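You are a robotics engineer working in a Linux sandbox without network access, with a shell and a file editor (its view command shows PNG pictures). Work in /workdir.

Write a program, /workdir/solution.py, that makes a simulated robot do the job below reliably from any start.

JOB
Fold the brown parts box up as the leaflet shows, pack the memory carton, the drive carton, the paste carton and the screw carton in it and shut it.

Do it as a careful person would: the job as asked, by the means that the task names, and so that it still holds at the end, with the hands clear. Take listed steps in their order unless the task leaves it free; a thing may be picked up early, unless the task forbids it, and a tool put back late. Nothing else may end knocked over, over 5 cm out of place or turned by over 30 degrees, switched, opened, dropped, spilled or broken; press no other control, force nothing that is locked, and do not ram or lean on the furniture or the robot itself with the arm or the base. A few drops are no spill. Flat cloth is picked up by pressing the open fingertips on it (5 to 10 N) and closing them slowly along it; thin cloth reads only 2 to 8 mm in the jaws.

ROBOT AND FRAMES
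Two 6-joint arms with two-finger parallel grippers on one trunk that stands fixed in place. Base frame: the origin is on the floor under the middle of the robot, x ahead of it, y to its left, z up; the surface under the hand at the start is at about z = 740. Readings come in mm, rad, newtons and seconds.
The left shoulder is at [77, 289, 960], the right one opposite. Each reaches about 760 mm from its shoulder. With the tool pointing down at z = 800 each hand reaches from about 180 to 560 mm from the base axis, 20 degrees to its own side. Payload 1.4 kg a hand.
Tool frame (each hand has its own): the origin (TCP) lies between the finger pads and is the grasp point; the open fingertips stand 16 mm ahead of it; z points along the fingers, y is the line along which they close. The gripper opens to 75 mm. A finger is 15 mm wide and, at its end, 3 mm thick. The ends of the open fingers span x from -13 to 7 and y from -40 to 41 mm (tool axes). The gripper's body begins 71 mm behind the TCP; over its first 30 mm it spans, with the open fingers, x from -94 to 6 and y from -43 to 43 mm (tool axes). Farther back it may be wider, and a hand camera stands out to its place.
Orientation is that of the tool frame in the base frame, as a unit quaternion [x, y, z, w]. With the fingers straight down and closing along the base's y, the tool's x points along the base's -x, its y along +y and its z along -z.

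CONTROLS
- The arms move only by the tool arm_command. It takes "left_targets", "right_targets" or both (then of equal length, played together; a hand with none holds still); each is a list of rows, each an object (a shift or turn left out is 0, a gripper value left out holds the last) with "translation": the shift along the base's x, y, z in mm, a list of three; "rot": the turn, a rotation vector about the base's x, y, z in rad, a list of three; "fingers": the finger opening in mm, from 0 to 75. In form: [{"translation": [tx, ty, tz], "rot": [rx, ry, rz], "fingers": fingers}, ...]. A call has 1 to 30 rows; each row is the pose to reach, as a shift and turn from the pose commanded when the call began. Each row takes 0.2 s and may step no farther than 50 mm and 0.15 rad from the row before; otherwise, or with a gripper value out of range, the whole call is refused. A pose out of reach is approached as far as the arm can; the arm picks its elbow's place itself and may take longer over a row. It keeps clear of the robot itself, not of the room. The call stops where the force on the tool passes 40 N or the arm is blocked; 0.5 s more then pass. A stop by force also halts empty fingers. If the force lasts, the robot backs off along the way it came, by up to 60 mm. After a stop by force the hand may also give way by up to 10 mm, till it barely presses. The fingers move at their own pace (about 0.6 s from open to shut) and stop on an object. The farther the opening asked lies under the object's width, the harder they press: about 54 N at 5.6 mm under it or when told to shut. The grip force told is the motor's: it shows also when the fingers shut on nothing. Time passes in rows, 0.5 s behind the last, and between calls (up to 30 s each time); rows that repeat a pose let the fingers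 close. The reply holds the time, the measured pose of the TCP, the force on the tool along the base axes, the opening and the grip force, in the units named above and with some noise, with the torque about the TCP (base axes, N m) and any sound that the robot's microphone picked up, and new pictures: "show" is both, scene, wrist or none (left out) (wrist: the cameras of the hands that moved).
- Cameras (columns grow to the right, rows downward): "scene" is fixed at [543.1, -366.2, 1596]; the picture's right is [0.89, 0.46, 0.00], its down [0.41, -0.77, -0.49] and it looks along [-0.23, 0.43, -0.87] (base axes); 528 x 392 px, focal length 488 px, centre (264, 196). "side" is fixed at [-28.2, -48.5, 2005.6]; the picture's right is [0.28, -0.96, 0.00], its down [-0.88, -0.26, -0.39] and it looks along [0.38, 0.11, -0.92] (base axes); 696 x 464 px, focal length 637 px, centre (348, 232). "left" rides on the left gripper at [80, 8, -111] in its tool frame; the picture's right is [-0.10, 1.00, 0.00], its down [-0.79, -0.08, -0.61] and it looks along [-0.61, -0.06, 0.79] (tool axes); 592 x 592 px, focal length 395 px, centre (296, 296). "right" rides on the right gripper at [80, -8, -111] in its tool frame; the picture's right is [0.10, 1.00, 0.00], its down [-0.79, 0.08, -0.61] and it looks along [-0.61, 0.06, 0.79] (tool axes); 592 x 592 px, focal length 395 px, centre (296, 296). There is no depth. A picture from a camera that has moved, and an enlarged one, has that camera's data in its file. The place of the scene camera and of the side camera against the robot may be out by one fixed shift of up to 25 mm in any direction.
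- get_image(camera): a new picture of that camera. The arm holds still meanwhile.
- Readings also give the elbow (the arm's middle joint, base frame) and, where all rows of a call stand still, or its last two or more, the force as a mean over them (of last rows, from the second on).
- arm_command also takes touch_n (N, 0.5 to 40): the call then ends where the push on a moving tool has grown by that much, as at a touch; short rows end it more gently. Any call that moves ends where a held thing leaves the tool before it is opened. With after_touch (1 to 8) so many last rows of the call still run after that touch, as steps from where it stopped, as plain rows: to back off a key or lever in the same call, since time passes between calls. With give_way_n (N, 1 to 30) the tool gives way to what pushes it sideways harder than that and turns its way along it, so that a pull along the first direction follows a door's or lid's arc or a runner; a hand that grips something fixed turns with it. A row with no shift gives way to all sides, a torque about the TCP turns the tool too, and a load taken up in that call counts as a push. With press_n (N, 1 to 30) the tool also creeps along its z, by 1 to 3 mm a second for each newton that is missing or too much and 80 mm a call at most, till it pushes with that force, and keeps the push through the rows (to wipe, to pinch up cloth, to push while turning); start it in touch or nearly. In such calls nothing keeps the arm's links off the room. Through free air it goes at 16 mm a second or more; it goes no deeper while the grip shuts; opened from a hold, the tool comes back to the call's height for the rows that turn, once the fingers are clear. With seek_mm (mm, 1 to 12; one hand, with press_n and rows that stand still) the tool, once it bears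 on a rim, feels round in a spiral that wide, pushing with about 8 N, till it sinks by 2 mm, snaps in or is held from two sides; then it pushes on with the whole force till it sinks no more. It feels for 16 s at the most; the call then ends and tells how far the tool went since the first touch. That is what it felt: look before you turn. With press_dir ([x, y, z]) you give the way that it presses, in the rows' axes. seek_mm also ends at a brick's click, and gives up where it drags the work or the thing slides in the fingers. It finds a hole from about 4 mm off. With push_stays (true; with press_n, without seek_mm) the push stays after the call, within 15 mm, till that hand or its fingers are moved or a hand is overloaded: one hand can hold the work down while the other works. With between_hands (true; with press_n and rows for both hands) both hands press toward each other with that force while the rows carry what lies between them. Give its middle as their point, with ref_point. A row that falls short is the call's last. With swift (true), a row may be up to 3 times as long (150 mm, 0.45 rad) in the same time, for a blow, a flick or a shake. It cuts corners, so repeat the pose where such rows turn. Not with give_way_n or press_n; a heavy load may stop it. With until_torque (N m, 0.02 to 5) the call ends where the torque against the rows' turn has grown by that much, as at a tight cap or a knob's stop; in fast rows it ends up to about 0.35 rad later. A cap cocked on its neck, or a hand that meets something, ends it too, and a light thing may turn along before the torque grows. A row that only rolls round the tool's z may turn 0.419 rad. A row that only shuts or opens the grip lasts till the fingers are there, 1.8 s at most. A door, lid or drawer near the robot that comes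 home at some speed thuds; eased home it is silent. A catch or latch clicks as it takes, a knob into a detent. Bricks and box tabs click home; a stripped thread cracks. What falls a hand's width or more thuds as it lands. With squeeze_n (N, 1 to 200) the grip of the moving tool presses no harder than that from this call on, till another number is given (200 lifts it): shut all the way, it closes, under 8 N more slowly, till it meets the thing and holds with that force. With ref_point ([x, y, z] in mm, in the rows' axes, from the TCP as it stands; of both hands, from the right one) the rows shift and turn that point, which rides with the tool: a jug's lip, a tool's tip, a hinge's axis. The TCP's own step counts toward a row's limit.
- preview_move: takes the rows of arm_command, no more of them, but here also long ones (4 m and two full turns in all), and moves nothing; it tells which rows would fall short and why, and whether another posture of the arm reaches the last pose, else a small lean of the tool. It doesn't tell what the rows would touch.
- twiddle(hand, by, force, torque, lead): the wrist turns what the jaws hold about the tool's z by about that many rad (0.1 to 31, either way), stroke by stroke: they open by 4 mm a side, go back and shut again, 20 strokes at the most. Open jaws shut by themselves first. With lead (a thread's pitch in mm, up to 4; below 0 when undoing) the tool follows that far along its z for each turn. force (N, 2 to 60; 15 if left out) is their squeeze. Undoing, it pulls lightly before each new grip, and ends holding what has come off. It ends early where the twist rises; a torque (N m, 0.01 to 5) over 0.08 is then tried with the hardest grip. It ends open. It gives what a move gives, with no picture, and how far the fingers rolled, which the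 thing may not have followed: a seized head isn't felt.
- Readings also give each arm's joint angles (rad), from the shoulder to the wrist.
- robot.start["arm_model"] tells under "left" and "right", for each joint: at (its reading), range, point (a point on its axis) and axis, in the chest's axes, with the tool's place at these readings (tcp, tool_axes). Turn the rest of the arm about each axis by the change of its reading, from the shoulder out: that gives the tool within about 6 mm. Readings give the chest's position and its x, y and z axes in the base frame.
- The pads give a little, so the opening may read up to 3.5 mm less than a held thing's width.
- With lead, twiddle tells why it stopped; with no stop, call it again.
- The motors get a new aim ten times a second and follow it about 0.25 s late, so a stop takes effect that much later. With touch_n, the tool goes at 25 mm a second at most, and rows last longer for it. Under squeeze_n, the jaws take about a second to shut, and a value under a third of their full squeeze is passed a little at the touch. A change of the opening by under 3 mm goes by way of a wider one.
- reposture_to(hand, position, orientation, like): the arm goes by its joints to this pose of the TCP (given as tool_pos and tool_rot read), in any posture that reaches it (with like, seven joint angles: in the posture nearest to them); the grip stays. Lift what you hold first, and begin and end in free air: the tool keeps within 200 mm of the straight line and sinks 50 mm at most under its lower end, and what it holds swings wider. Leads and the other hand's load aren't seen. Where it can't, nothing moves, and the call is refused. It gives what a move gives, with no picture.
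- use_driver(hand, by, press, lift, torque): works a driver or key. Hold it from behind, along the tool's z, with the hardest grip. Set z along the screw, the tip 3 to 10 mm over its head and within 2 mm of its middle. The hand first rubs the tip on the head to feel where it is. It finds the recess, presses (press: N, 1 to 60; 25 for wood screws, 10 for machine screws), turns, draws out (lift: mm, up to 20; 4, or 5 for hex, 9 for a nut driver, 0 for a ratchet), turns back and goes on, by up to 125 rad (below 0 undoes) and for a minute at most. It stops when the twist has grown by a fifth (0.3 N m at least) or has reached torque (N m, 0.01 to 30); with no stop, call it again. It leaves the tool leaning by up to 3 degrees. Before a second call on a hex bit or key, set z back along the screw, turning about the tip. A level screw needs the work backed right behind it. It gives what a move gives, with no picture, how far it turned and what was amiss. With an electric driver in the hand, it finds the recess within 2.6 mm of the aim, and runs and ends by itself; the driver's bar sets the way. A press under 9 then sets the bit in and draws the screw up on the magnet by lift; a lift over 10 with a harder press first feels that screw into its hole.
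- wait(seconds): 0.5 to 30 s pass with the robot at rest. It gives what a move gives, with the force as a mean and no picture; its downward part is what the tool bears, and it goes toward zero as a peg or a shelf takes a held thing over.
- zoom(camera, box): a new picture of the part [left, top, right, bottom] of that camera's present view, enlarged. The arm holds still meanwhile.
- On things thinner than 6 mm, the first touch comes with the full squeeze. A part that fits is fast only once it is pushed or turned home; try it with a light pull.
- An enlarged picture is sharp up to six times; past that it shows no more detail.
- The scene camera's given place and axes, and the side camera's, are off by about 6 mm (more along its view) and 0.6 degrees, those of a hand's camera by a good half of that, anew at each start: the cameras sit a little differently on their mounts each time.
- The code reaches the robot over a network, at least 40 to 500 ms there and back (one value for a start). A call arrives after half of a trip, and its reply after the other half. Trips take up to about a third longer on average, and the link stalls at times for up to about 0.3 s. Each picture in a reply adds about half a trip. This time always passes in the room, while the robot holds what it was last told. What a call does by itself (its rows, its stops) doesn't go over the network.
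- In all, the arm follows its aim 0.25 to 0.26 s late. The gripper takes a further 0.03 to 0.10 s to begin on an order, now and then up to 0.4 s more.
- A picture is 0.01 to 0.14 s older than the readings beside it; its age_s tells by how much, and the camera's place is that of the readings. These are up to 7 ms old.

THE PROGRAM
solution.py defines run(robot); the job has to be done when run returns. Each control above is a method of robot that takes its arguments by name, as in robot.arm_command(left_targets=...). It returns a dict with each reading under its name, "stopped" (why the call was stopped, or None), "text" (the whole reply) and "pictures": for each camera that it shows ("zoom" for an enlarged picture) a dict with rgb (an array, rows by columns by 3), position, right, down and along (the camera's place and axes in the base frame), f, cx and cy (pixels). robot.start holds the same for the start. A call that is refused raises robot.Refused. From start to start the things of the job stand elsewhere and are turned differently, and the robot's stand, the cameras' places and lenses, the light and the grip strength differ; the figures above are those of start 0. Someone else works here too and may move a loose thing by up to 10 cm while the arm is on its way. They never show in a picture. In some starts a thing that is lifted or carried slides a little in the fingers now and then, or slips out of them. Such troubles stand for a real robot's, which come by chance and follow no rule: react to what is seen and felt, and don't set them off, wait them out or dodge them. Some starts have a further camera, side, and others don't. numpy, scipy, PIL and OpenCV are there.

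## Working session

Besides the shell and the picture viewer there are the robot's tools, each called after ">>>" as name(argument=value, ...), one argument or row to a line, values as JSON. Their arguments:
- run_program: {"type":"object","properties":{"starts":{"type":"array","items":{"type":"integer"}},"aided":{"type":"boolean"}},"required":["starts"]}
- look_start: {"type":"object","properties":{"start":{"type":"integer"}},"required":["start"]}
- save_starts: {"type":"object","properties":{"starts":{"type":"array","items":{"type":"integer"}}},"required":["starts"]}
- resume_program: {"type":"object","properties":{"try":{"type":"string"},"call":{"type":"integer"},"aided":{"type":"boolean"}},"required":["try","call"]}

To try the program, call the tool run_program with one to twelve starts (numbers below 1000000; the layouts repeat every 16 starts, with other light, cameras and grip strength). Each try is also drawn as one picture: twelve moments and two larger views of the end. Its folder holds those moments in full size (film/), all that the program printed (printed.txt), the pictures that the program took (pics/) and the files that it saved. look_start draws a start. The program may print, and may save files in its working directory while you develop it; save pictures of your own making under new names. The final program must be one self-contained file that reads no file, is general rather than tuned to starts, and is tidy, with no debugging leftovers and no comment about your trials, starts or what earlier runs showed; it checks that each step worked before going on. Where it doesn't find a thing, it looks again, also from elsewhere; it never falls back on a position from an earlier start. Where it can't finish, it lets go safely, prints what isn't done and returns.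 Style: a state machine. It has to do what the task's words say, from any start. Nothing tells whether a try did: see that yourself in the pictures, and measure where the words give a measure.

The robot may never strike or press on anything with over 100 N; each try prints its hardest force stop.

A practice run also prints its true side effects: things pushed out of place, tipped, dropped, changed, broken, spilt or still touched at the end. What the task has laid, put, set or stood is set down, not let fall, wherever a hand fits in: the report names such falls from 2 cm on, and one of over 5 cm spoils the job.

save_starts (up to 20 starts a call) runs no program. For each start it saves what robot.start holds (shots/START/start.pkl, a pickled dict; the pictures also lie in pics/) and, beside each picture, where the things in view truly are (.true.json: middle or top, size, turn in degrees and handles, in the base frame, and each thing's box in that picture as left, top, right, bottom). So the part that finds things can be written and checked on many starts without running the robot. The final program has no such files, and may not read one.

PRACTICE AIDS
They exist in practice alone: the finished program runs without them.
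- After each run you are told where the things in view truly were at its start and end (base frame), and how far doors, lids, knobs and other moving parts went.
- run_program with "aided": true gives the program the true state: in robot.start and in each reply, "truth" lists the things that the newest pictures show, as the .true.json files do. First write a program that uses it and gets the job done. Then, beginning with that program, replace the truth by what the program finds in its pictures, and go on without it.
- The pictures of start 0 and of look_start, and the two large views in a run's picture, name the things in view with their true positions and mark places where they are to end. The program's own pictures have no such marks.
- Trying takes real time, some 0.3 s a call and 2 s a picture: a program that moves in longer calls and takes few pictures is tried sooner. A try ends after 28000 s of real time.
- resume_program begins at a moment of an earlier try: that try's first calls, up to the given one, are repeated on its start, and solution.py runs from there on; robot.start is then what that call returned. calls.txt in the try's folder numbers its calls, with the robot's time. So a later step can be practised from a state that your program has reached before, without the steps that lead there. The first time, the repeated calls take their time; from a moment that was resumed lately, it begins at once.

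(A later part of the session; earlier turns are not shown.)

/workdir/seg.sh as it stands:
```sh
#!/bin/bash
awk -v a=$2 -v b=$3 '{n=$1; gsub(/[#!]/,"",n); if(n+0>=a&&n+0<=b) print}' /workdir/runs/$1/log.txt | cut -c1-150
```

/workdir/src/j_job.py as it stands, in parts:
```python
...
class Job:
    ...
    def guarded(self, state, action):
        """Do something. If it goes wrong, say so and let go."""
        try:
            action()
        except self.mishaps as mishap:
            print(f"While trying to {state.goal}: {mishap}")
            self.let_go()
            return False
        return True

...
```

```bash
cd /workdir && for r in 84 88 90 92 93; do echo == $r; sed -n '/find the cartons ->/,$p' runs/075_start$r/log.txt | grep "^ c\|^While" | sed 's/While trying to //; s/^ c//' | head -34 | tr '\n' ';'; echo; done
```

```text
== 84
#473 transfer memor to (424,79,178) y-2 l10;#475 memor (332,-80,178)  true (336,-87,749,180,0); felt -0.9;#487 memor (423,81,178)  true (423,71,752,178,0);#491 drag drive to (559,-170,108) y29 l25;#493 drive (576,-68,108)  true (576,-72,749,109,0); felt -7.1;#502 drive None  true (631,-46,749,100,0);pack the drive carton: the drive carton isn't where it was put;#516 drive (632,-39,99)  true (631,-46,749,100,0);#516 paste (497,-105,42)  true (497,-112,750,-138,0);#516 screw (296,-151,16)  true (299,-158,750,-164,0);#516 drag drive to (499,-190,99) y30 l35;#518 drive (630,-39,102)  true (631,-46,749,100,0); felt -0.6;#527 drive (504,-184,98)  true (506,-192,749,98,0);#531 transfer drive to (353,80,88) y88 l20;#533 drive (503,-184,98)  true (506,-192,749,98,0); felt -0.8;#545 drive (353,82,88)  true (354,72,752,88,0);#549 transfer paste to (366,28,-2) y-2 l10;#551 paste (496,-107,42)  true (497,-112,750,-138,0); felt -0.9;#563 paste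 (364,31,178)  true (366,22,753,178,0);#567 transfer screw to (435,28,88) y88 l10;#569 screw (294,-151,16)  true (299,-158,750,-164,0); felt -1.1;#581 screw (448,33,4)  true (437,18,753,-93,0);pack the screw carton: there is no way to get at the screw carton;pack the screw carton: there is no way to get at the screw carton;pack the screw carton: there is no way to get at the screw carton;pack the screw carton: there is no way to get at the screw carton;pack the screw carton: there is no way to get at the screw carton;pack the screw carton: there is no way to get at the screw carton;
== 88
#525 transfer memor to (422,77,0) y0 l10;#527 memor (452,-124,90)  true (454,-122,749,-91,0); felt -3.1;#539 memor (424,79,0)  true (423,76,752,179,0);#543 transfer drive to (353,75,90) y90 l20;#545 drive (378,-95,92)  true (380,-93,749,-90,0); felt -2.1;#557 drive (353,75,88)  true (353,73,752,-91,0);#561 transfer paste to (463,-150,30) y30 l0;#563 paste (540,-139,108)  true (539,-138,750,107,0); felt -3.5;#575 paste (467,-151,32)  true (468,-149,750,29,0);#579 transfer paste to (451,-140,90) y90 l10;#581 paste (464,-151,32)  true (468,-149,750,29,0); felt -3.7;#593 paste None  true (453,-143,750,88,0);pack the paste carton: the paste carton isn't where it was put;#607 paste (454,-141,88)  true (453,-143,750,88,0);#607 screw (321,-85,88)  true (320,-82,750,-92,0);#607 transfer paste to (439,-130,0) y-0 l10;#609 paste (452,-143,88)  true (453,-143,750,88,0); felt -2.9;#621 paste (439,-127,0)  true (440,-127,750,-1,0);#625 transfer paste to (427,-110,0) y-0 l10;#627 paste (436,-129,178)  true (440,-127,750,-1,0); felt -3.0;#639 paste (429,-109,0)  true (430,-110,750,-1,0);#643 transfer paste to (427,-90,0) y-0 l10;#645 paste (423,-112,0)  true (430,-110,750,-1,0); felt -2.2;#657 paste (431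,-88,0)  true (431,-90,750,-1,0);#661 transfer paste to (415,-70,30) y30 l10;#663 paste (429,-91,0)  true (431,-90,750,-1,0); felt -2.4;
== 90
#559 transfer memor to (428,76,-2) y-2 l10;#561 memor (512,-273,92)  true (517,-275,749,90,0); felt -4.1;#574 memor (428,78,177)  true (428,71,752,-3,0);#578 transfer drive to (358,76,88) y88 l20;#580 drive (451,-93,28)  true (456,-94,749,-151,0); felt -2.1;#592 drive (358,77,87)  true (358,72,752,-92,0);#596 transfer paste to (343,-80,180) y-0 l10;#598 paste (356,-70,178)  true (360,-74,750,-1,0); felt -0.7;#610 paste (347,-78,0)  true (349,-83,750,0,0);#614 transfer paste to (331,-60,0) y-0 l10;#616 paste (345,-79,0)  true (349,-83,750,0,0); felt -0.9;#628 paste (332,-56,2)  true (333,-62,750,0,0);#632 transfer paste to (319,-70,30) y30 l28;#634 paste (331,-59,0)  true (333,-62,750,0,0);pack the paste carton: a move of the right hand was cut short;#652 paste (332,-58,2)  true (333,-62,750,0,0);#652 screw (526,-118,32)  true (529,-122,750,29,0);#652 transfer paste to (307,-60,0) y-0 l28;#654 paste (332,-58,0)  true (333,-62,750,0,0);pack the paste carton: a move of the right hand was cut short;#672 paste (328,-61,0)  true (333,-62,750,0,0);#672 screw (530,-119,30)  true (529,-122,750,29,0);#672 transfer paste to (379,-70,0) y-0 l10;#674 paste (331,-58,0)  true (333,-62,750,0,0); felt -0.8;#686 paste (380,-69,177)  true (382,-75,750,-3,0);#690 transfer paste to (403,-70,180) y-0 l10;#692 paste (378,-70,178)  true (382,-75,750,-3,0); felt -1.4;#704 paste (405,-69,178)  true (407,-75,750,-1,0);
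== 92
#524 transfer memor to (425,72,177) y-3 l10;#526 memor (477,-81,0)  true (479,-82,749,-180,0); felt -1.8;#538 memor (423,75,177)  true (423,70,752,177,0);#542 transfer drive to (355,80,87) y87 l28;#544 drive (402,-97,99)  true (406,-99,749,-80,0); felt -1.4;#556 drive (354,83,88)  true (354,78,752,-92,0);#560 drag paste to (331,-100,70) y42 l12;#562 paste (309,-108,72)  true (313,-112,750,71,0); felt -2.0;#571 paste (312,-108,70)  true (315,-111,750,71,0);#575 drag paste to (331,-100,70) y42 l12;#577 paste (310,-108,70)  true (315,-111,750,71,0); felt -2.4;#586 paste (313,-107,70)  true (315,-111,750,70,0);#590 drag paste to (331,-100,70) y42 l12;#592 paste (311,-108,70)  true (315,-111,750,70,0); felt -2.1;#601 paste (315,-107,70)  true (318,-110,750,70,0);#605 drag paste to (331,-90,70) y42 l12;#607 paste (314,-107,70)  true (318,-110,750,70,0); felt -1.9;#616 paste (321,-102,70)  true (323,-105,750,70,0);#620 transfer paste to (367,24,-3) y-3 l0;#622 paste (320,-102,69)  true (323,-105,750,70,0); felt -0.9;#634 paste (367,26,178)  true (368,21,753,-3,0);#638 transfer screw to (436,21,87) y87 l10;#640 screw (462,-153,28)  true (466,-154,750,29,0); felt -1.8;#652 screw (437,21,87)  true (437,18,753,88,0);
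== 93
#491 transfer memor to (431,81,-3) y-3 l10;#493 memor (312,-176,87)  true (314,-177,749,87,0); felt -0.4;#505 memor (430,82,177)  true (429,76,752,-3,0);#509 transfer drive to (362,83,87) y87 l20;#511 drive (429,-80,178)  true (432,-82,749,0,0); felt -1.9;#523 drive (364,83,87)  true (363,78,752,86,0);#527 transfer paste to (335,-90,30) y30 l10;#529 paste (318,-98,0)  true (321,-100,750,180,0); felt -0.9;pack the paste carton: the fingers missed the paste carton;#550 paste (402,-141,2)  true (404,-141,750,-179,0);#550 screw (555,-198,54)  true (556,-204,750,53,0);#550 transfer paste to (383,-140,30) y30 l10;#552 paste (402,-139,2)  true (404,-141,750,-179,0); felt -1.4;#564 paste (385,-141,32)  true (385,-143,750,-150,0);#568 transfer paste to (383,-160,0) y-0 l10;#570 paste (384,-143,30)  true (385,-143,750,-150,0); felt -1.5;#582 paste (384,-157,2)  true (385,-162,750,-180,0);#586 transfer paste to (383,-180,0) y-0 l10;#588 paste (383,-161,178)  true (385,-162,750,-180,0); felt -1.2;#600 paste (384,-179,0)  true (386,-183,750,-180,0);#604 transfer paste to (407,-180,0) y-0 l10;#606 paste (383,-183,0)  true (386,-183,750,-180,0); felt -1.2;#618 paste (408,-178,0)  true (409,-182,750,180,0);#622 transfer paste to (419,-160,30) y30 l10;#624 paste (406,-181,0)  true (409,-182,750,180,0); felt -1.4;#636 paste (422,-163,32)  true (422,-165,750,-151,0);
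```

```bash
cd /workdir && ./seg.sh 075_start85 304 340 | cut -c1-190; ./seg.sh 075_start87 357 368 | cut -c1-130; grep "!#636\|!#656" runs/075_start90/log.txt;  ./seg.sh 075_start92 678 691 | cut -c1-190
```

```text
 #304 584s l tip(-2.0,53.1,79.7) lag(-2,1,-1) F(-4,-1,1) g0.0/40 dz-0.0
 #305 T LS=88 RS=87 LF=88 RF=91 LB=90 RB=93 FW=28 (431,158,741,0,0)
 #306 586s l tip(1.8,53.6,10.7) lag(2,2,2) F(-1,-1,3) g0.0/40 dz-0.0
 #307 588s l tip(-0.1,55.8,1.2) lag(11,-16,14) F(0,-0,24) g0.0/40 dz-0.0
 #308 591s r tip(-0.0,-205.1,29.7) lag(-3,-1,3) F(-0,-1,3) g50.2/0 dz0.3
 #309 597s r tip(1.2,-66.5,30.2) lag(11,15,9) F(-3,-1,4) g50.4/1 dz0.2
 #310 600s r tip(0.0,-59.4,16.6) lag(2,-0,6) F(-2,-1,2) g27.1/2 dz0.2
   !#310 stopped in row 9 (right hand): the held thing left the tool; the commanded pose is now the measured one
 #311 601s l tip(1.7,51.1,5.5) lag(13,-20,18) F(0,0,0) g0.0/40 dz0.0
 #311 601s r tip(0.2,-59.6,17.5) lag(2,-1,7) F(2,1,1) g27.4/2 dz0.1
   !#311 stopped in row 1 (right hand): the held thing left the tool; the commanded pose is now the measured one
 #312 603s l tip(-0.8,53.2,1.1) lag(10,-18,14) F(-1,-0,23) g0.0/40 dz0.0
 #312 603s r tip(0.3,-60.4,14.4) lag(2,-1,4) F(3,5,6) g23.8/10 dz0.1
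 #313 604s r tip(0.6,-61.6,14.5) lag(-0,-3,1) F(1,0,5) g21.1/21 dz0.2
 #314 605s r tip(0.5,-62.4,14.2) lag(-0,-2,1) F(-2,-2,4) g19.4/24 dz0.3
 #315 607s r tip(0.6,-62.5,14.3) lag(-0,-1,1) F(-2,-2,4) g19.2/23 dz0.3
 #316 608s r tip(0.7,-64.0,14.7) lag(-0,-1,2) F(3,4,5) g16.8/22 dz0.4
 #317 609s r tip(0.2,-63.7,14.6) lag(-1,-1,2) F(-4,-6,4) g16.3/23 dz0.3
 #318 611s r tip(0.2,-63.8,14.6) lag(-1,-1,2) F(-3,-5,5) g15.8/22 dz0.3
 #319 612s r tip(1.3,-61.6,23.1) lag(1,6,-1) F(4,6,-3) g26.2/1 dz0.8
 #320 614s r tip(0.8,-66.2,24.4) lag(1,2,1) F(-4,-5,-0) g15.8/12 dz0.2
 #321 618s r tip(-4.1,-69.6,12.9) lag(25,18,23) F(-2,-1,23) g16.3/14 dz0.0
 #322 620s r tip(2.7,-66.0,18.3) lag(3,2,2) F(1,2,2) g26.2/0 dz0.3
 #323 624s r tip(-114.8,-264.7,239.9) lag(2,-2,-3) F(2,2,2) g0.0/38 dz-0.0
 #325 626s l tip(-0.4,50.1,14.6) lag(-0,-2,-3) F(-0,1,-3) g0.0/40 dz-0.0
 #326 629s l tip(-119.8,98.1,235.0) lag(0,-2,-2) F(3,-0,1) g0.0/40 dz-0.0
#331 630s roll in the inner wall -> [433.1 153.8   0.7] LS=88 RS=90 LF=93 RF=96 LB=91 RB=92 FW=53 WT=51 IW=60 q0.49 t3 WT~56 IW~55
 #332 638s l tip(-2.5,53.2,86.0) lag(-3,1,1) F(-5,-1,1) g0.0/40 dz0.0
 #333 T LS=88 RS=87 LF=89 RF=88 LB=90 RB=93 FW=52 IW=55 (432,157,741,1,0)
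 #334 639s l tip(-0.4,50.8,14.0) lag(-0,-1,5) F(1,-0,2) g0.0/40 dz0.0
 #335 641s l tip(-3.1,54.2,1.4) lag(8,-17,14) F(1,0,22) g0.0/40 dz-0.0
 #336 644s r tip(-9.0,-117.1,65.4) lag(0,0,3) F(-1,-0,2) g50.2/0 dz-2.1
 #337 648s r tip(-7.3,-88.1,42.3) lag(2,-5,20) F(-4,-5,28) g49.4/0 dz-4.8
 #338 650s r tip(-4.2,-74.2,49.9) lag(-3,-15,38) F(-3,-2,14) g24.7/1 dz-1.8
   !#338 stopped in row 9 (right hand): the force on the tool passed its limit at 45 N (the readings are from after the stop); the commanded pose is n
 #339 652s r tip(-5.2,-75.0,54.4) lag(-1,-1,-11) F(-1,-3,-0) g24.5/0 dz-2.0
 #340 653s l tip(-2.0,51.4,18.6) lag(-0,0,-1) F(1,-0,-3) g0.0/40 dz-0.0
 #357 655s r tip(2.5,-204.1,29.3) lag(-0,0,2) F(0,-1,2) g50.4/0 dz0.1
 #358 661s r tip(-0.2,-65.5,29.1) lag(9,16,8) F(-0,0,4) g50.7/1 dz0.2
 #359 663s r tip(-0.1,-59.7,14.8) lag(1,-1,4) F(2,3,6) g24.6/5 dz0.2
 #360 665s r tip(-0.9,-60.3,15.4) lag(-2,-2,2) F(3,3,5) g21.8/20 dz0.3
 #361 666s r tip(-1.1,-61.6,16.1) lag(-2,-2,3) F(3,2,6) g18.5/18 dz0.3
 #362 668s r tip(-0.5,-63.4,16.1) lag(-1,-2,3) F(1,1,6) g15.4/20 dz0.3
 #363 669s r tip(-0.8,-64.7,16.0) lag(-2,-2,3) F(-0,-2,5) g12.6/21 dz0.2
 #364 670s r tip(-0.2,-66.9,15.9) lag(-1,-4,3) F(-4,-7,4) g9.0/15 dz0.0
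 #365 672s r tip(0.2,-67.2,15.8) lag(-1,-4,3) F(-4,-7,5) g8.4/53 dz0.0
 #366 674s r tip(-0.1,-67.6,22.4) lag(-0,0,-2) F(6,8,-3) g26.6/0 dz0.1
 #367 676s r tip(0.5,-67.5,24.7) lag(1,0,1) F(4,6,2) g9.0/25 dz0.0
 #368 681s r tip(-4.3,-71.5,15.3) lag(23,16,26) F(-2,-3,26) g9.0/26 dz-0.2
   !#368 heard: click, click
   !#636 right hand out of reach, approached as far as the arm can: row 3 (row 3: the arm would meet the robot's body; short by 16.0 mm and 0.0 rad)
   !#656 right hand out of reach, approached as far as the arm can: row 2 (row 2: the arm would meet the robot's body; short by 4.0 mm and 0.0 rad)
 #678 1302s r tip(-2.5,-85.6,100.5) lag(-3,-0,0) F(-5,-1,1) g0.0/29 dz0.0
 #679 T LS=89 LF=90 RF=90 FW=90 WT=82 IW=97 LID=93 FL=87 LW=97 RW=98 (398,48,741,-2,0)
 #680 1304s r tip(-2.4,-85.6,100.5) lag(-3,-0,0) F(-5,-2,-1) g0.0/30 dz0.0
 #681 1305s r tip(-3.1,-44.2,95.5) lag(-3,1,0) F(-4,-2,0) g0.0/30 dz0.0
 #682 1307s r tip(-2.9,-51.8,48.0) lag(-2,2,3) F(0,-0,4) g0.0/30 dz0.0
 #683 1309s l tip(-95.3,195.3,276.8) lag(-0,-0,-1) F(-2,-0,-2) g0.0/39 dz-0.0
 #685 1322s r tip(-4.0,-51.3,84.7) lag(-1,1,-3) F(0,-1,-2) g0.0/30 dz0.0
 #686 1324s r tip(-71.4,-162.8,242.5) lag(-1,2,0) F(-1,-0,-2) g0.0/30 dz0.0
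 #687 1326s l tip(-95.7,196.3,237.4) lag(-1,-1,0) F(1,0,2) g0.0/39 dz-0.0
#691 1326s shut the lid -> [396.7  50.5  -2.7] LS=90 RS=90 LF=90 RF=90 LB=92 RB=91 FW=90 WT=81 IW=98 BW=90 LID=90 FL=87 LW=109 RW=106 q0.56 t4 BW~88
```

```bash
cd /workdir && ls && wc -l src/*.py
```

```text
__pycache__
an.py
an2.py
an3.py
anp.py
build.sh
dry.py
dryp.py
ds.py
ed.py
errors.pkl
errs.py
exp
fits.pkl
go.sh
good_074.py
lay.py
layouts.pkl
lib.py
mont.py
old
pics
rect.py
runs
s2.py
s3.py
seg.sh
shots
show.sh
solution.py
src
src_073
src_074
srch.py
start0
sum.sh
tcar.py
tear.py
tfit.py
tfp.py
tsta.py
ttab.py
vc.py
vr.py
vw.py
   148 src/a_geometry.py
   260 src/b_arm.py
    84 src/c_view.py
   274 src/d_box.py
    74 src/dev.py
   175 src/e_fit.py
   183 src/f_table.py
   161 src/g_eyes.py
   402 src/h_fold.py
   272 src/i_pack.py
   142 src/j_job.py
  2175 total
```

```bash
cd /workdir && cat src/a_*.py src/b_*.py
```

```text
"""Fold the brown parts box, pack the four cartons in it and shut it.

Lengths are in mm and angles in degrees, except joint angles and rotation vectors (rad).
A pose is a 4 x 4 matrix. "World" is the base frame with the table top at z = TABLE_Z.
"""
import math
import re
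from collections import namedtuple
from contextlib import contextmanager, suppress
from functools import lru_cache, partial
from itertools import combinations

import cv2
import numpy as np
from scipy.spatial import cKDTree
from scipy.spatial.transform import Rotation

TABLE_Z = 740.0
TIP = 16.0  # the fingertips stand this far ahead of the TCP
FINGERTIPS = (0.0, 0.0, TIP)
HANDS = ("left", "right")
OTHER = {"left": "right", "right": "left"}
X, Y, Z = np.eye(3)
DOWN = np.diag([-1.0, 1.0, -1.0])


class Trouble(Exception):
    """A step could not be done or did not have its effect."""


# ---------------------------------------------------------------- geometry

def vec(*values):
    return np.array(values, float)


def unit(v):
    v = np.asarray(v, float)
    return v / (np.linalg.norm(v, axis=-1, keepdims=True) + 1e-12)


def sind(angle):
    return np.sin(np.radians(angle))


def cosd(angle):
    return np.cos(np.radians(angle))


def wrap(angle, period=360.0):
    return (angle + period / 2) % period - period / 2


def from_rotvec(v):
    return cv2.Rodrigues(np.array(v, float))[0]


def to_rotvec(rot):
    return Rotation.from_matrix(rot).as_rotvec()


def angle_of(m):
    return math.degrees(math.acos(max(-1.0, min(1.0, (np.trace(m[:3, :3]) - 1) / 2))))


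def turn(axis, angle):
    return from_rotvec(unit(axis) * np.radians(angle))


def pose(position=(0, 0, 0), rot=np.eye(3)):
    m = np.eye(4)
    m[:3, :3] = rot
    m[:3, 3] = position
    return m


def inverse(m):
    return pose(-m[:3, :3].T @ m[:3, 3], m[:3, :3].T)


def apply(m, points):
    return np.asarray(points, float) @ m[:3, :3].T + m[:3, 3]


def about(point, rot):
    """The pose that turns space by rot about a point."""
    point = np.asarray(point, float)
    return pose(point - rot @ point, rot)


def nudge(six):
    """A pose from a shift and a rotation vector in degrees."""
    return pose(six[:3], from_rotvec(np.radians(six[3:6])))


def six_of(m):
    return np.r_[m[:3, 3], np.degrees(cv2.Rodrigues(m[:3, :3])[0].ravel())]


def on_table(x, y, yaw):
    return pose((x, y, TABLE_Z), turn(Z, yaw))


def heading(v):
    return float(np.degrees(np.arctan2(v[1], v[0])))


def level(angle):
    """The level unit vector of a heading."""
    return vec(cosd(angle), sind(angle), 0)


def blend(a, b, share):
    rot = from_rotvec(share * to_rotvec(b[:3, :3] @ a[:3, :3].T)) @ a[:3, :3]
    return pose(a[:3, 3] + share * (b[:3, 3] - a[:3, 3]), rot)


def attitude(yaw, lean=0.0, toward=0.0):
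    """Fingers down, turned by yaw, then leant so that they point toward a heading."""
    return turn(vec(sind(toward), -cosd(toward), 0), lean) @ turn(Z, yaw) @ DOWN


def astride(outward, camera, lean=0.0, inward=0.0):
    """Fingers that close along the heading outward, with the camera to its left (1) or right (-1).

    They point toward the camera's side by lean, and against the heading by inward.
    """
    return turn(level(outward + 90), inward) @ attitude(outward - 90 * camera, lean, outward + 90 * camera)


def tip_at(point, rot, spot=FINGERTIPS):
    """The tool pose that puts a spot of the tool (by default the fingertips) on a point."""
    return pose(np.asarray(point, float) - rot @ np.asarray(spot, float), rot)


def block(xs, ys, zs):
    return np.array([(x, y, z) for x in xs for y in ys for z in zs], float)


def first(candidates):
    return next(filter(None, candidates), None)


def jacobian(function, x, step=0.01):
    value = function(x)
    return value, np.array([(function(x + step * e) - value) / step for e in np.eye(len(x))]).T


# ---------------------------------------------------------------- arms

class Arm:
    """Kinematics of one arm, and how its true pose differs from the one that it reads."""

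    JOINTS = [0, 1, 3, 4, 5, 6]
    # Spread of the errors: joint offsets, base shift, camera mount, sag under the arm's weight.
    SPREAD = vec(0.7, 0.7, 0.7, 3, 3, 3, 20, 20, 12, 3, 3, 6, 0.4, 0.4, 0.4, 0.5, 0.5, 0.5)
    STIFFNESS = vec(350, 400, 330, 13, 13.5, 9)  # of the joints, N m / rad
    SHOULDER, UPPER, FORE, CRANK, WRIST = 20.0, 264.0, 252.3, 0.2402, 73.9
    HAND = vec(44.0, 0.0, 166.3)  # the TCP as seen from the middle of the wrist
    WALL = 412.0  # the wrist goes no farther left than this, where the room's wall may be near

    def __init__(self, side, start):
        model = start["arm_model"][side]
        points = np.array(model["point"]) + start["chest position"]
        self.side = side
        self.base = np.round(vec(*points[0, :2], points[1, 2]))
        self.limits = np.array(model["range"])[self.JOINTS]
        self.errors = np.zeros(len(self.SPREAD))
        self.note(start)
        self.home = self.commanded = self.reading
        self.opening = self.width
        self.unsure = False  # a call that is cut short leaves the commanded pose a little in doubt
        self.mount = inverse(self.reading) @ camera_pose(start["pictures"][side])

    def note(self, reply):
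        side = self.side
        self.reading = pose(reply[side + "_tool_pos"],
                            Rotation.from_quat(reply[side + "_tool_rot"]).as_matrix())
        self.force = np.array(reply[side + "_force"])
        self.width = reply[side + "_grip_width"]
        self.posture = list(reply[side + "_joint angles"])

    def skeleton(self, q):
        """The places of shoulder, elbow, wrist pitch and wrist, and the tool's pose."""
        out = vec(math.cos(q[0]), -math.sin(q[0]), 0)
        across = vec(-out[1], out[0], 0)
        pitch = q[1] + q[2] + q[3]
        points = [self.base + self.SHOULDER * out]
        for length, angle in ((self.UPPER, q[1]), (self.FORE, q[1] + q[2] - self.CRANK), (self.WRIST, pitch)):
            link = math.sin(angle) * out + math.cos(angle) * Z
            points.append(points[-1] + length * link)
        x = math.cos(pitch) * out - math.sin(pitch) * Z
        y = math.sin(q[4]) * across + math.cos(q[4]) * link
        z = math.sin(q[4]) * link - math.cos(q[4]) * across
        rot = np.array([math.cos(q[5]) * x - math.sin(q[5]) * y, math.sin(q[5]) * x + math.cos(q[5]) * y, z]).T
        return np.array(points), pose(points[-1] + rot @ self.HAND, rot)

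    def forward(self, q):
        return self.skeleton(q)[1]

    def joints(self, tool):
        """Joint angles for a tool pose; beyond its reach the arm is stretched out."""
        x, _, z = tool[:3, :3].T
        wrist = apply(tool, -self.HAND) - self.base
        out = unit(wrist * (1, 1, 0))
        pitch = math.atan2(z @ out, z[2]) % (2 * np.pi)
        ahead = wrist @ out - self.SHOULDER - self.WRIST * math.sin(pitch)
        up = wrist[2] - self.WRIST * math.cos(pitch)
        bend = (ahead ** 2 + up ** 2 - self.UPPER ** 2 - self.FORE ** 2) / (2 * self.UPPER * self.FORE)
        bend = math.acos(max(-1.0, min(1.0, bend)))
        lift = math.atan2(ahead, up) - math.atan2(self.FORE * math.sin(bend),
                                                  self.UPPER + self.FORE * math.cos(bend))
        unrolled = math.cos(pitch) * out - math.sin(pitch) * Z
        return vec(-math.atan2(out[1], out[0]), lift, bend + self.CRANK, pitch - lift - bend - self.CRANK,
                   math.acos(max(-1.0, min(1.0, z[0] * out[1] - z[1] * out[0]))),
                   math.atan2(tool[:3, 1] @ unrolled, x @ unrolled))

    def offsets(self, q, errors):
        hand = (self.WRIST + 36 * math.sin(q[4])) * math.sin(q[1] + q[2] + q[3])
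        fore = hand + self.FORE * math.sin(q[1] + q[2] - self.CRANK)
        levers = vec((fore + self.UPPER * math.sin(q[1])) / 400, fore / 300, hand / 150)
        return np.radians(errors[:6] + vec(0, *(errors[15:18] * levers), 0, 0))

    def true_pose(self, q, errors=None):
        """Where the tool truly is when the joints read q."""
        errors = self.errors if errors is None else errors
        return pose(errors[6:9]) @ self.forward(q + self.offsets(q, errors))

    def joints_for(self, target):
        """The joint readings that put the tool at a true pose."""
        q = self.joints(pose(-self.errors[6:9]) @ target)
        return q - self.offsets(q - np.radians(self.errors[:6]), self.errors)

    def room(self, target):
        """How far the joints stay from their ends at a true pose; below 0 it is out of reach."""
        read = self.joints_for(target)
        both = np.array([read, read + self.offsets(read, self.errors)])
        return min((both - self.limits[:, 0]).min(), (self.limits[:, 1] - both).min(), both[:, 2].min() - 0.42,
                   (self.WALL - apply(target, -self.HAND)[1]) / 200)

    def slopes(self, q, spot):
        """How a spot of the tool moves with each joint."""
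        return jacobian(lambda angles: apply(self.forward(angles), spot), q + self.offsets(q, self.errors), 1e-4)[1]

    def pushing(self, target, force, spot=FINGERTIPS):
        """The pose to ask for so that a spot of the tool, held up at target, pushes with a force."""
        q = self.joints_for(target)
        return self.true_pose(q + np.asarray(force, float) @ self.slopes(q, spot) / 1000 / self.STIFFNESS)

    @property
    def actual(self):
        return self.true_pose(self.joints(self.reading))

    @property
    def aim(self):
        return self.true_pose(self.joints(self.commanded))


class Rig:
    """Moves the hands through true poses and takes the pictures."""

    def __init__(self, robot):
        self.robot = robot
        self.arms = {side: Arm(side, robot.start) for side in HANDS}
        self.scene = robot.start["pictures"]["scene"]
        self.clicks = 0

    def rows(self, ways, step, swing):
        """Cut ways into rows of (pose as read, opening). A waypoint is a pose, an opening or both."""
        arms = self.arms
        now = {side: (arms[side].aim, arms[side].opening) for side in ways}
        rows = {side: [] for side in ways}
        for index in range(max(map(len, ways.values()))):
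            goals, count = {}, 1
            for side, way in ways.items():
                target, opening = now[side]
                point = way[index] if index < len(way) else ()
                for item in point if isinstance(point, tuple) else (point,):
                    if np.ndim(item):
                        target = item
                    else:
                        opening = float(item)
                goals[side] = target, opening
                change = inverse(now[side][0]) @ target
                count = max(count, np.linalg.norm(change[:3, 3]) / step, angle_of(change) / swing)
            count = math.ceil(count - 1e-6)
            for side, (target, opening) in goals.items():
                for k in range(1, count + 1):
                    between = blend(now[side][0], target, k / count)
                    if arms[side].room(between) < min(0.0, arms[side].room(now[side][0]) - 1e-3):
                        raise Trouble(f"the {side} hand can't reach {np.round(target[:3, 3])}")
                    rows[side].append((arms[side].forward(arms[side].joints_for(between)), opening))
            now = goals
        return rows

    def move(self, ways, step=35.0, swing=7.5, rest=0, laden=False, **options):
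        """Play the hands' ways together, and repeat the last row rest times.

        Card that springs off a finger ends a call as if a load were lost; unless the hand is
        laden, the move then goes on.
        """
        rows = self.rows(ways, step, swing)
        rows = {side: way + way[-1:] * rest for side, way in rows.items()}
        left = len(next(iter(rows.values())))
        standing = {side: (arm.commanded, arm.opening) for side, arm in self.arms.items()}
        while left:
            played, slipped = self.send({side: way[-left:][:30] for side, way in rows.items()}, options)
            left -= played
            if slipped and laden:
                raise Trouble("the load left the fingers")
            if slipped:
                left = max(left, 1)
                rows = {side: rows.get(side, [standing[side]] * left) for side in HANDS}

    def send(self, rows, options):
        """One call. Returns how many rows were played, and whether something left the fingers."""
        call = dict(options)
        for side, way in rows.items():
            origin = self.arms[side].commanded
            call[side + "_targets"] = [
                {"translation": (target[:3, 3] - origin[:3, 3]).tolist(),
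                 "rot": to_rotvec(target[:3, :3] @ origin[:3, :3].T).tolist(),
                 "fingers": float(np.clip(opening, 0, 75))} for target, opening in way]
        reply = self.robot.arm_command(**call)
        self.clicks += reply["text"].count("click")
        slip = re.search(r"row (\d+).*left the tool", reply["text"])
        whole = not reply["stopped"] and "out of reach" not in reply["text"]
        for side, arm in self.arms.items():
            before = arm.reading
            arm.note(reply)
            if side in rows:
                arm.commanded, arm.opening = rows[side][-1]
            if reply["stopped"] or (side in rows and not whole):
                arm.commanded, arm.unsure = arm.reading if side in rows else before, True
        if not (whole or slip):
            raise Trouble(f"a move of the {' and '.join(rows)} hand was cut short")
        return min(len(way), int(slip[1]) if slip else 30), bool(slip)

    def settle(self, side):
        """In free air, make the commanded pose known again by naming it outright."""
        arm = self.arms[side]
        reply = self.robot.reposture_to(hand=side, position=arm.commanded[:3, 3].tolist(), like=arm.posture,
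                                        orientation=Rotation.from_matrix(arm.commanded[:3, :3]).as_quat().tolist())
        arm.note(reply)
        arm.unsure = False

    def wait(self, seconds):
        reply = self.robot.wait(seconds=seconds)
        for arm in self.arms.values():
            arm.note(reply)

    def lift(self, side, height):
        """Ease off and go straight up from where the hand has got to."""
        now = self.arms[side].actual
        self.move({side: [now, self.raised(side, now, height)]}, step=12)

    def raised(self, side, low, height):
        """A pose that much higher, leant outward as far as the arm needs to reach it."""
        arm, high = self.arms[side], pose(height * Z) @ low
        axis = np.cross(high[:3, 3] - arm.base, Z)
        for lean in sorted(range(-24, 40, 3), key=abs):
            leant = about(apply(high, FINGERTIPS), turn(axis, lean)) @ high
            if arm.room(leant) >= np.clip(arm.room(low), 0.01, 0.05):
                return leant
        return high

    def swing_way(self, side, begin, end):
        """Poses from one to another with the joints turning evenly, the tips no lower than the ends."""
        arm = self.arms[side]
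        ends = arm.joints_for(begin), arm.joints_for(end)
        lowest = min(apply(begin, FINGERTIPS)[2], apply(end, FINGERTIPS)[2])
        for count in range(1, 90):
            way = [arm.true_pose(q) for q in np.linspace(*ends, count + 1)]
            changes = [inverse(a) @ b for a, b in zip(way, way[1:])]
            if all(np.linalg.norm(c[:3, 3]) < 33 and angle_of(c) < 7.4 for c in changes):
                break
        raised = [pose(Z * max(0.0, lowest - apply(p, FINGERTIPS)[2])) @ p for p in way]
        return [a if arm.room(a) >= 0 else b for a, b in zip(raised, way)][1:]

    def travel(self, side, target, opening=None, height=75.0):
        """Rise to a height over the table, cross over and come down to a pose in free air."""
        arm = self.arms[side]
        begin, end = (self.raised(side, low, max(0.0, TABLE_Z + height - apply(low, FINGERTIPS)[2]))
                      for low in (arm.aim, target))
        opening = arm.opening if opening is None else opening
        way = [begin] + [(p, opening) for p in self.swing_way(side, begin, end)] + [target]
        self.move({side: way})

    def hand_view(self, side):
        arm = self.arms[side]
        picture = self.robot.get_image(camera=side)["pictures"][side]
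        arm.reading = camera_pose(picture) @ inverse(arm.mount)
        view = View(picture, arm.actual @ arm.mount @ nudge(arm.errors[9:15]), side)
        view.hide_robot(self.arms)
        return view

    def scene_view(self, centre, size):
        """An enlarged part of the scene camera's picture, size high around a point."""
        where, whole = camera_pose(self.scene), vec(*self.scene["rgb"].shape[1::-1])
        pixel, depth = View(self.scene, where).project(centre)
        half = whole / 2 * min(1.0, size * self.scene["f"] / depth / whole[1])
        pixel = np.clip(pixel, half, whole - half)
        box = [int(round(v)) for v in (*(pixel - half), *(pixel + half))]
        view = View(self.robot.zoom(camera="scene", box=box)["pictures"]["zoom"], where)
        view.hide_robot(self.arms)
        return view
```

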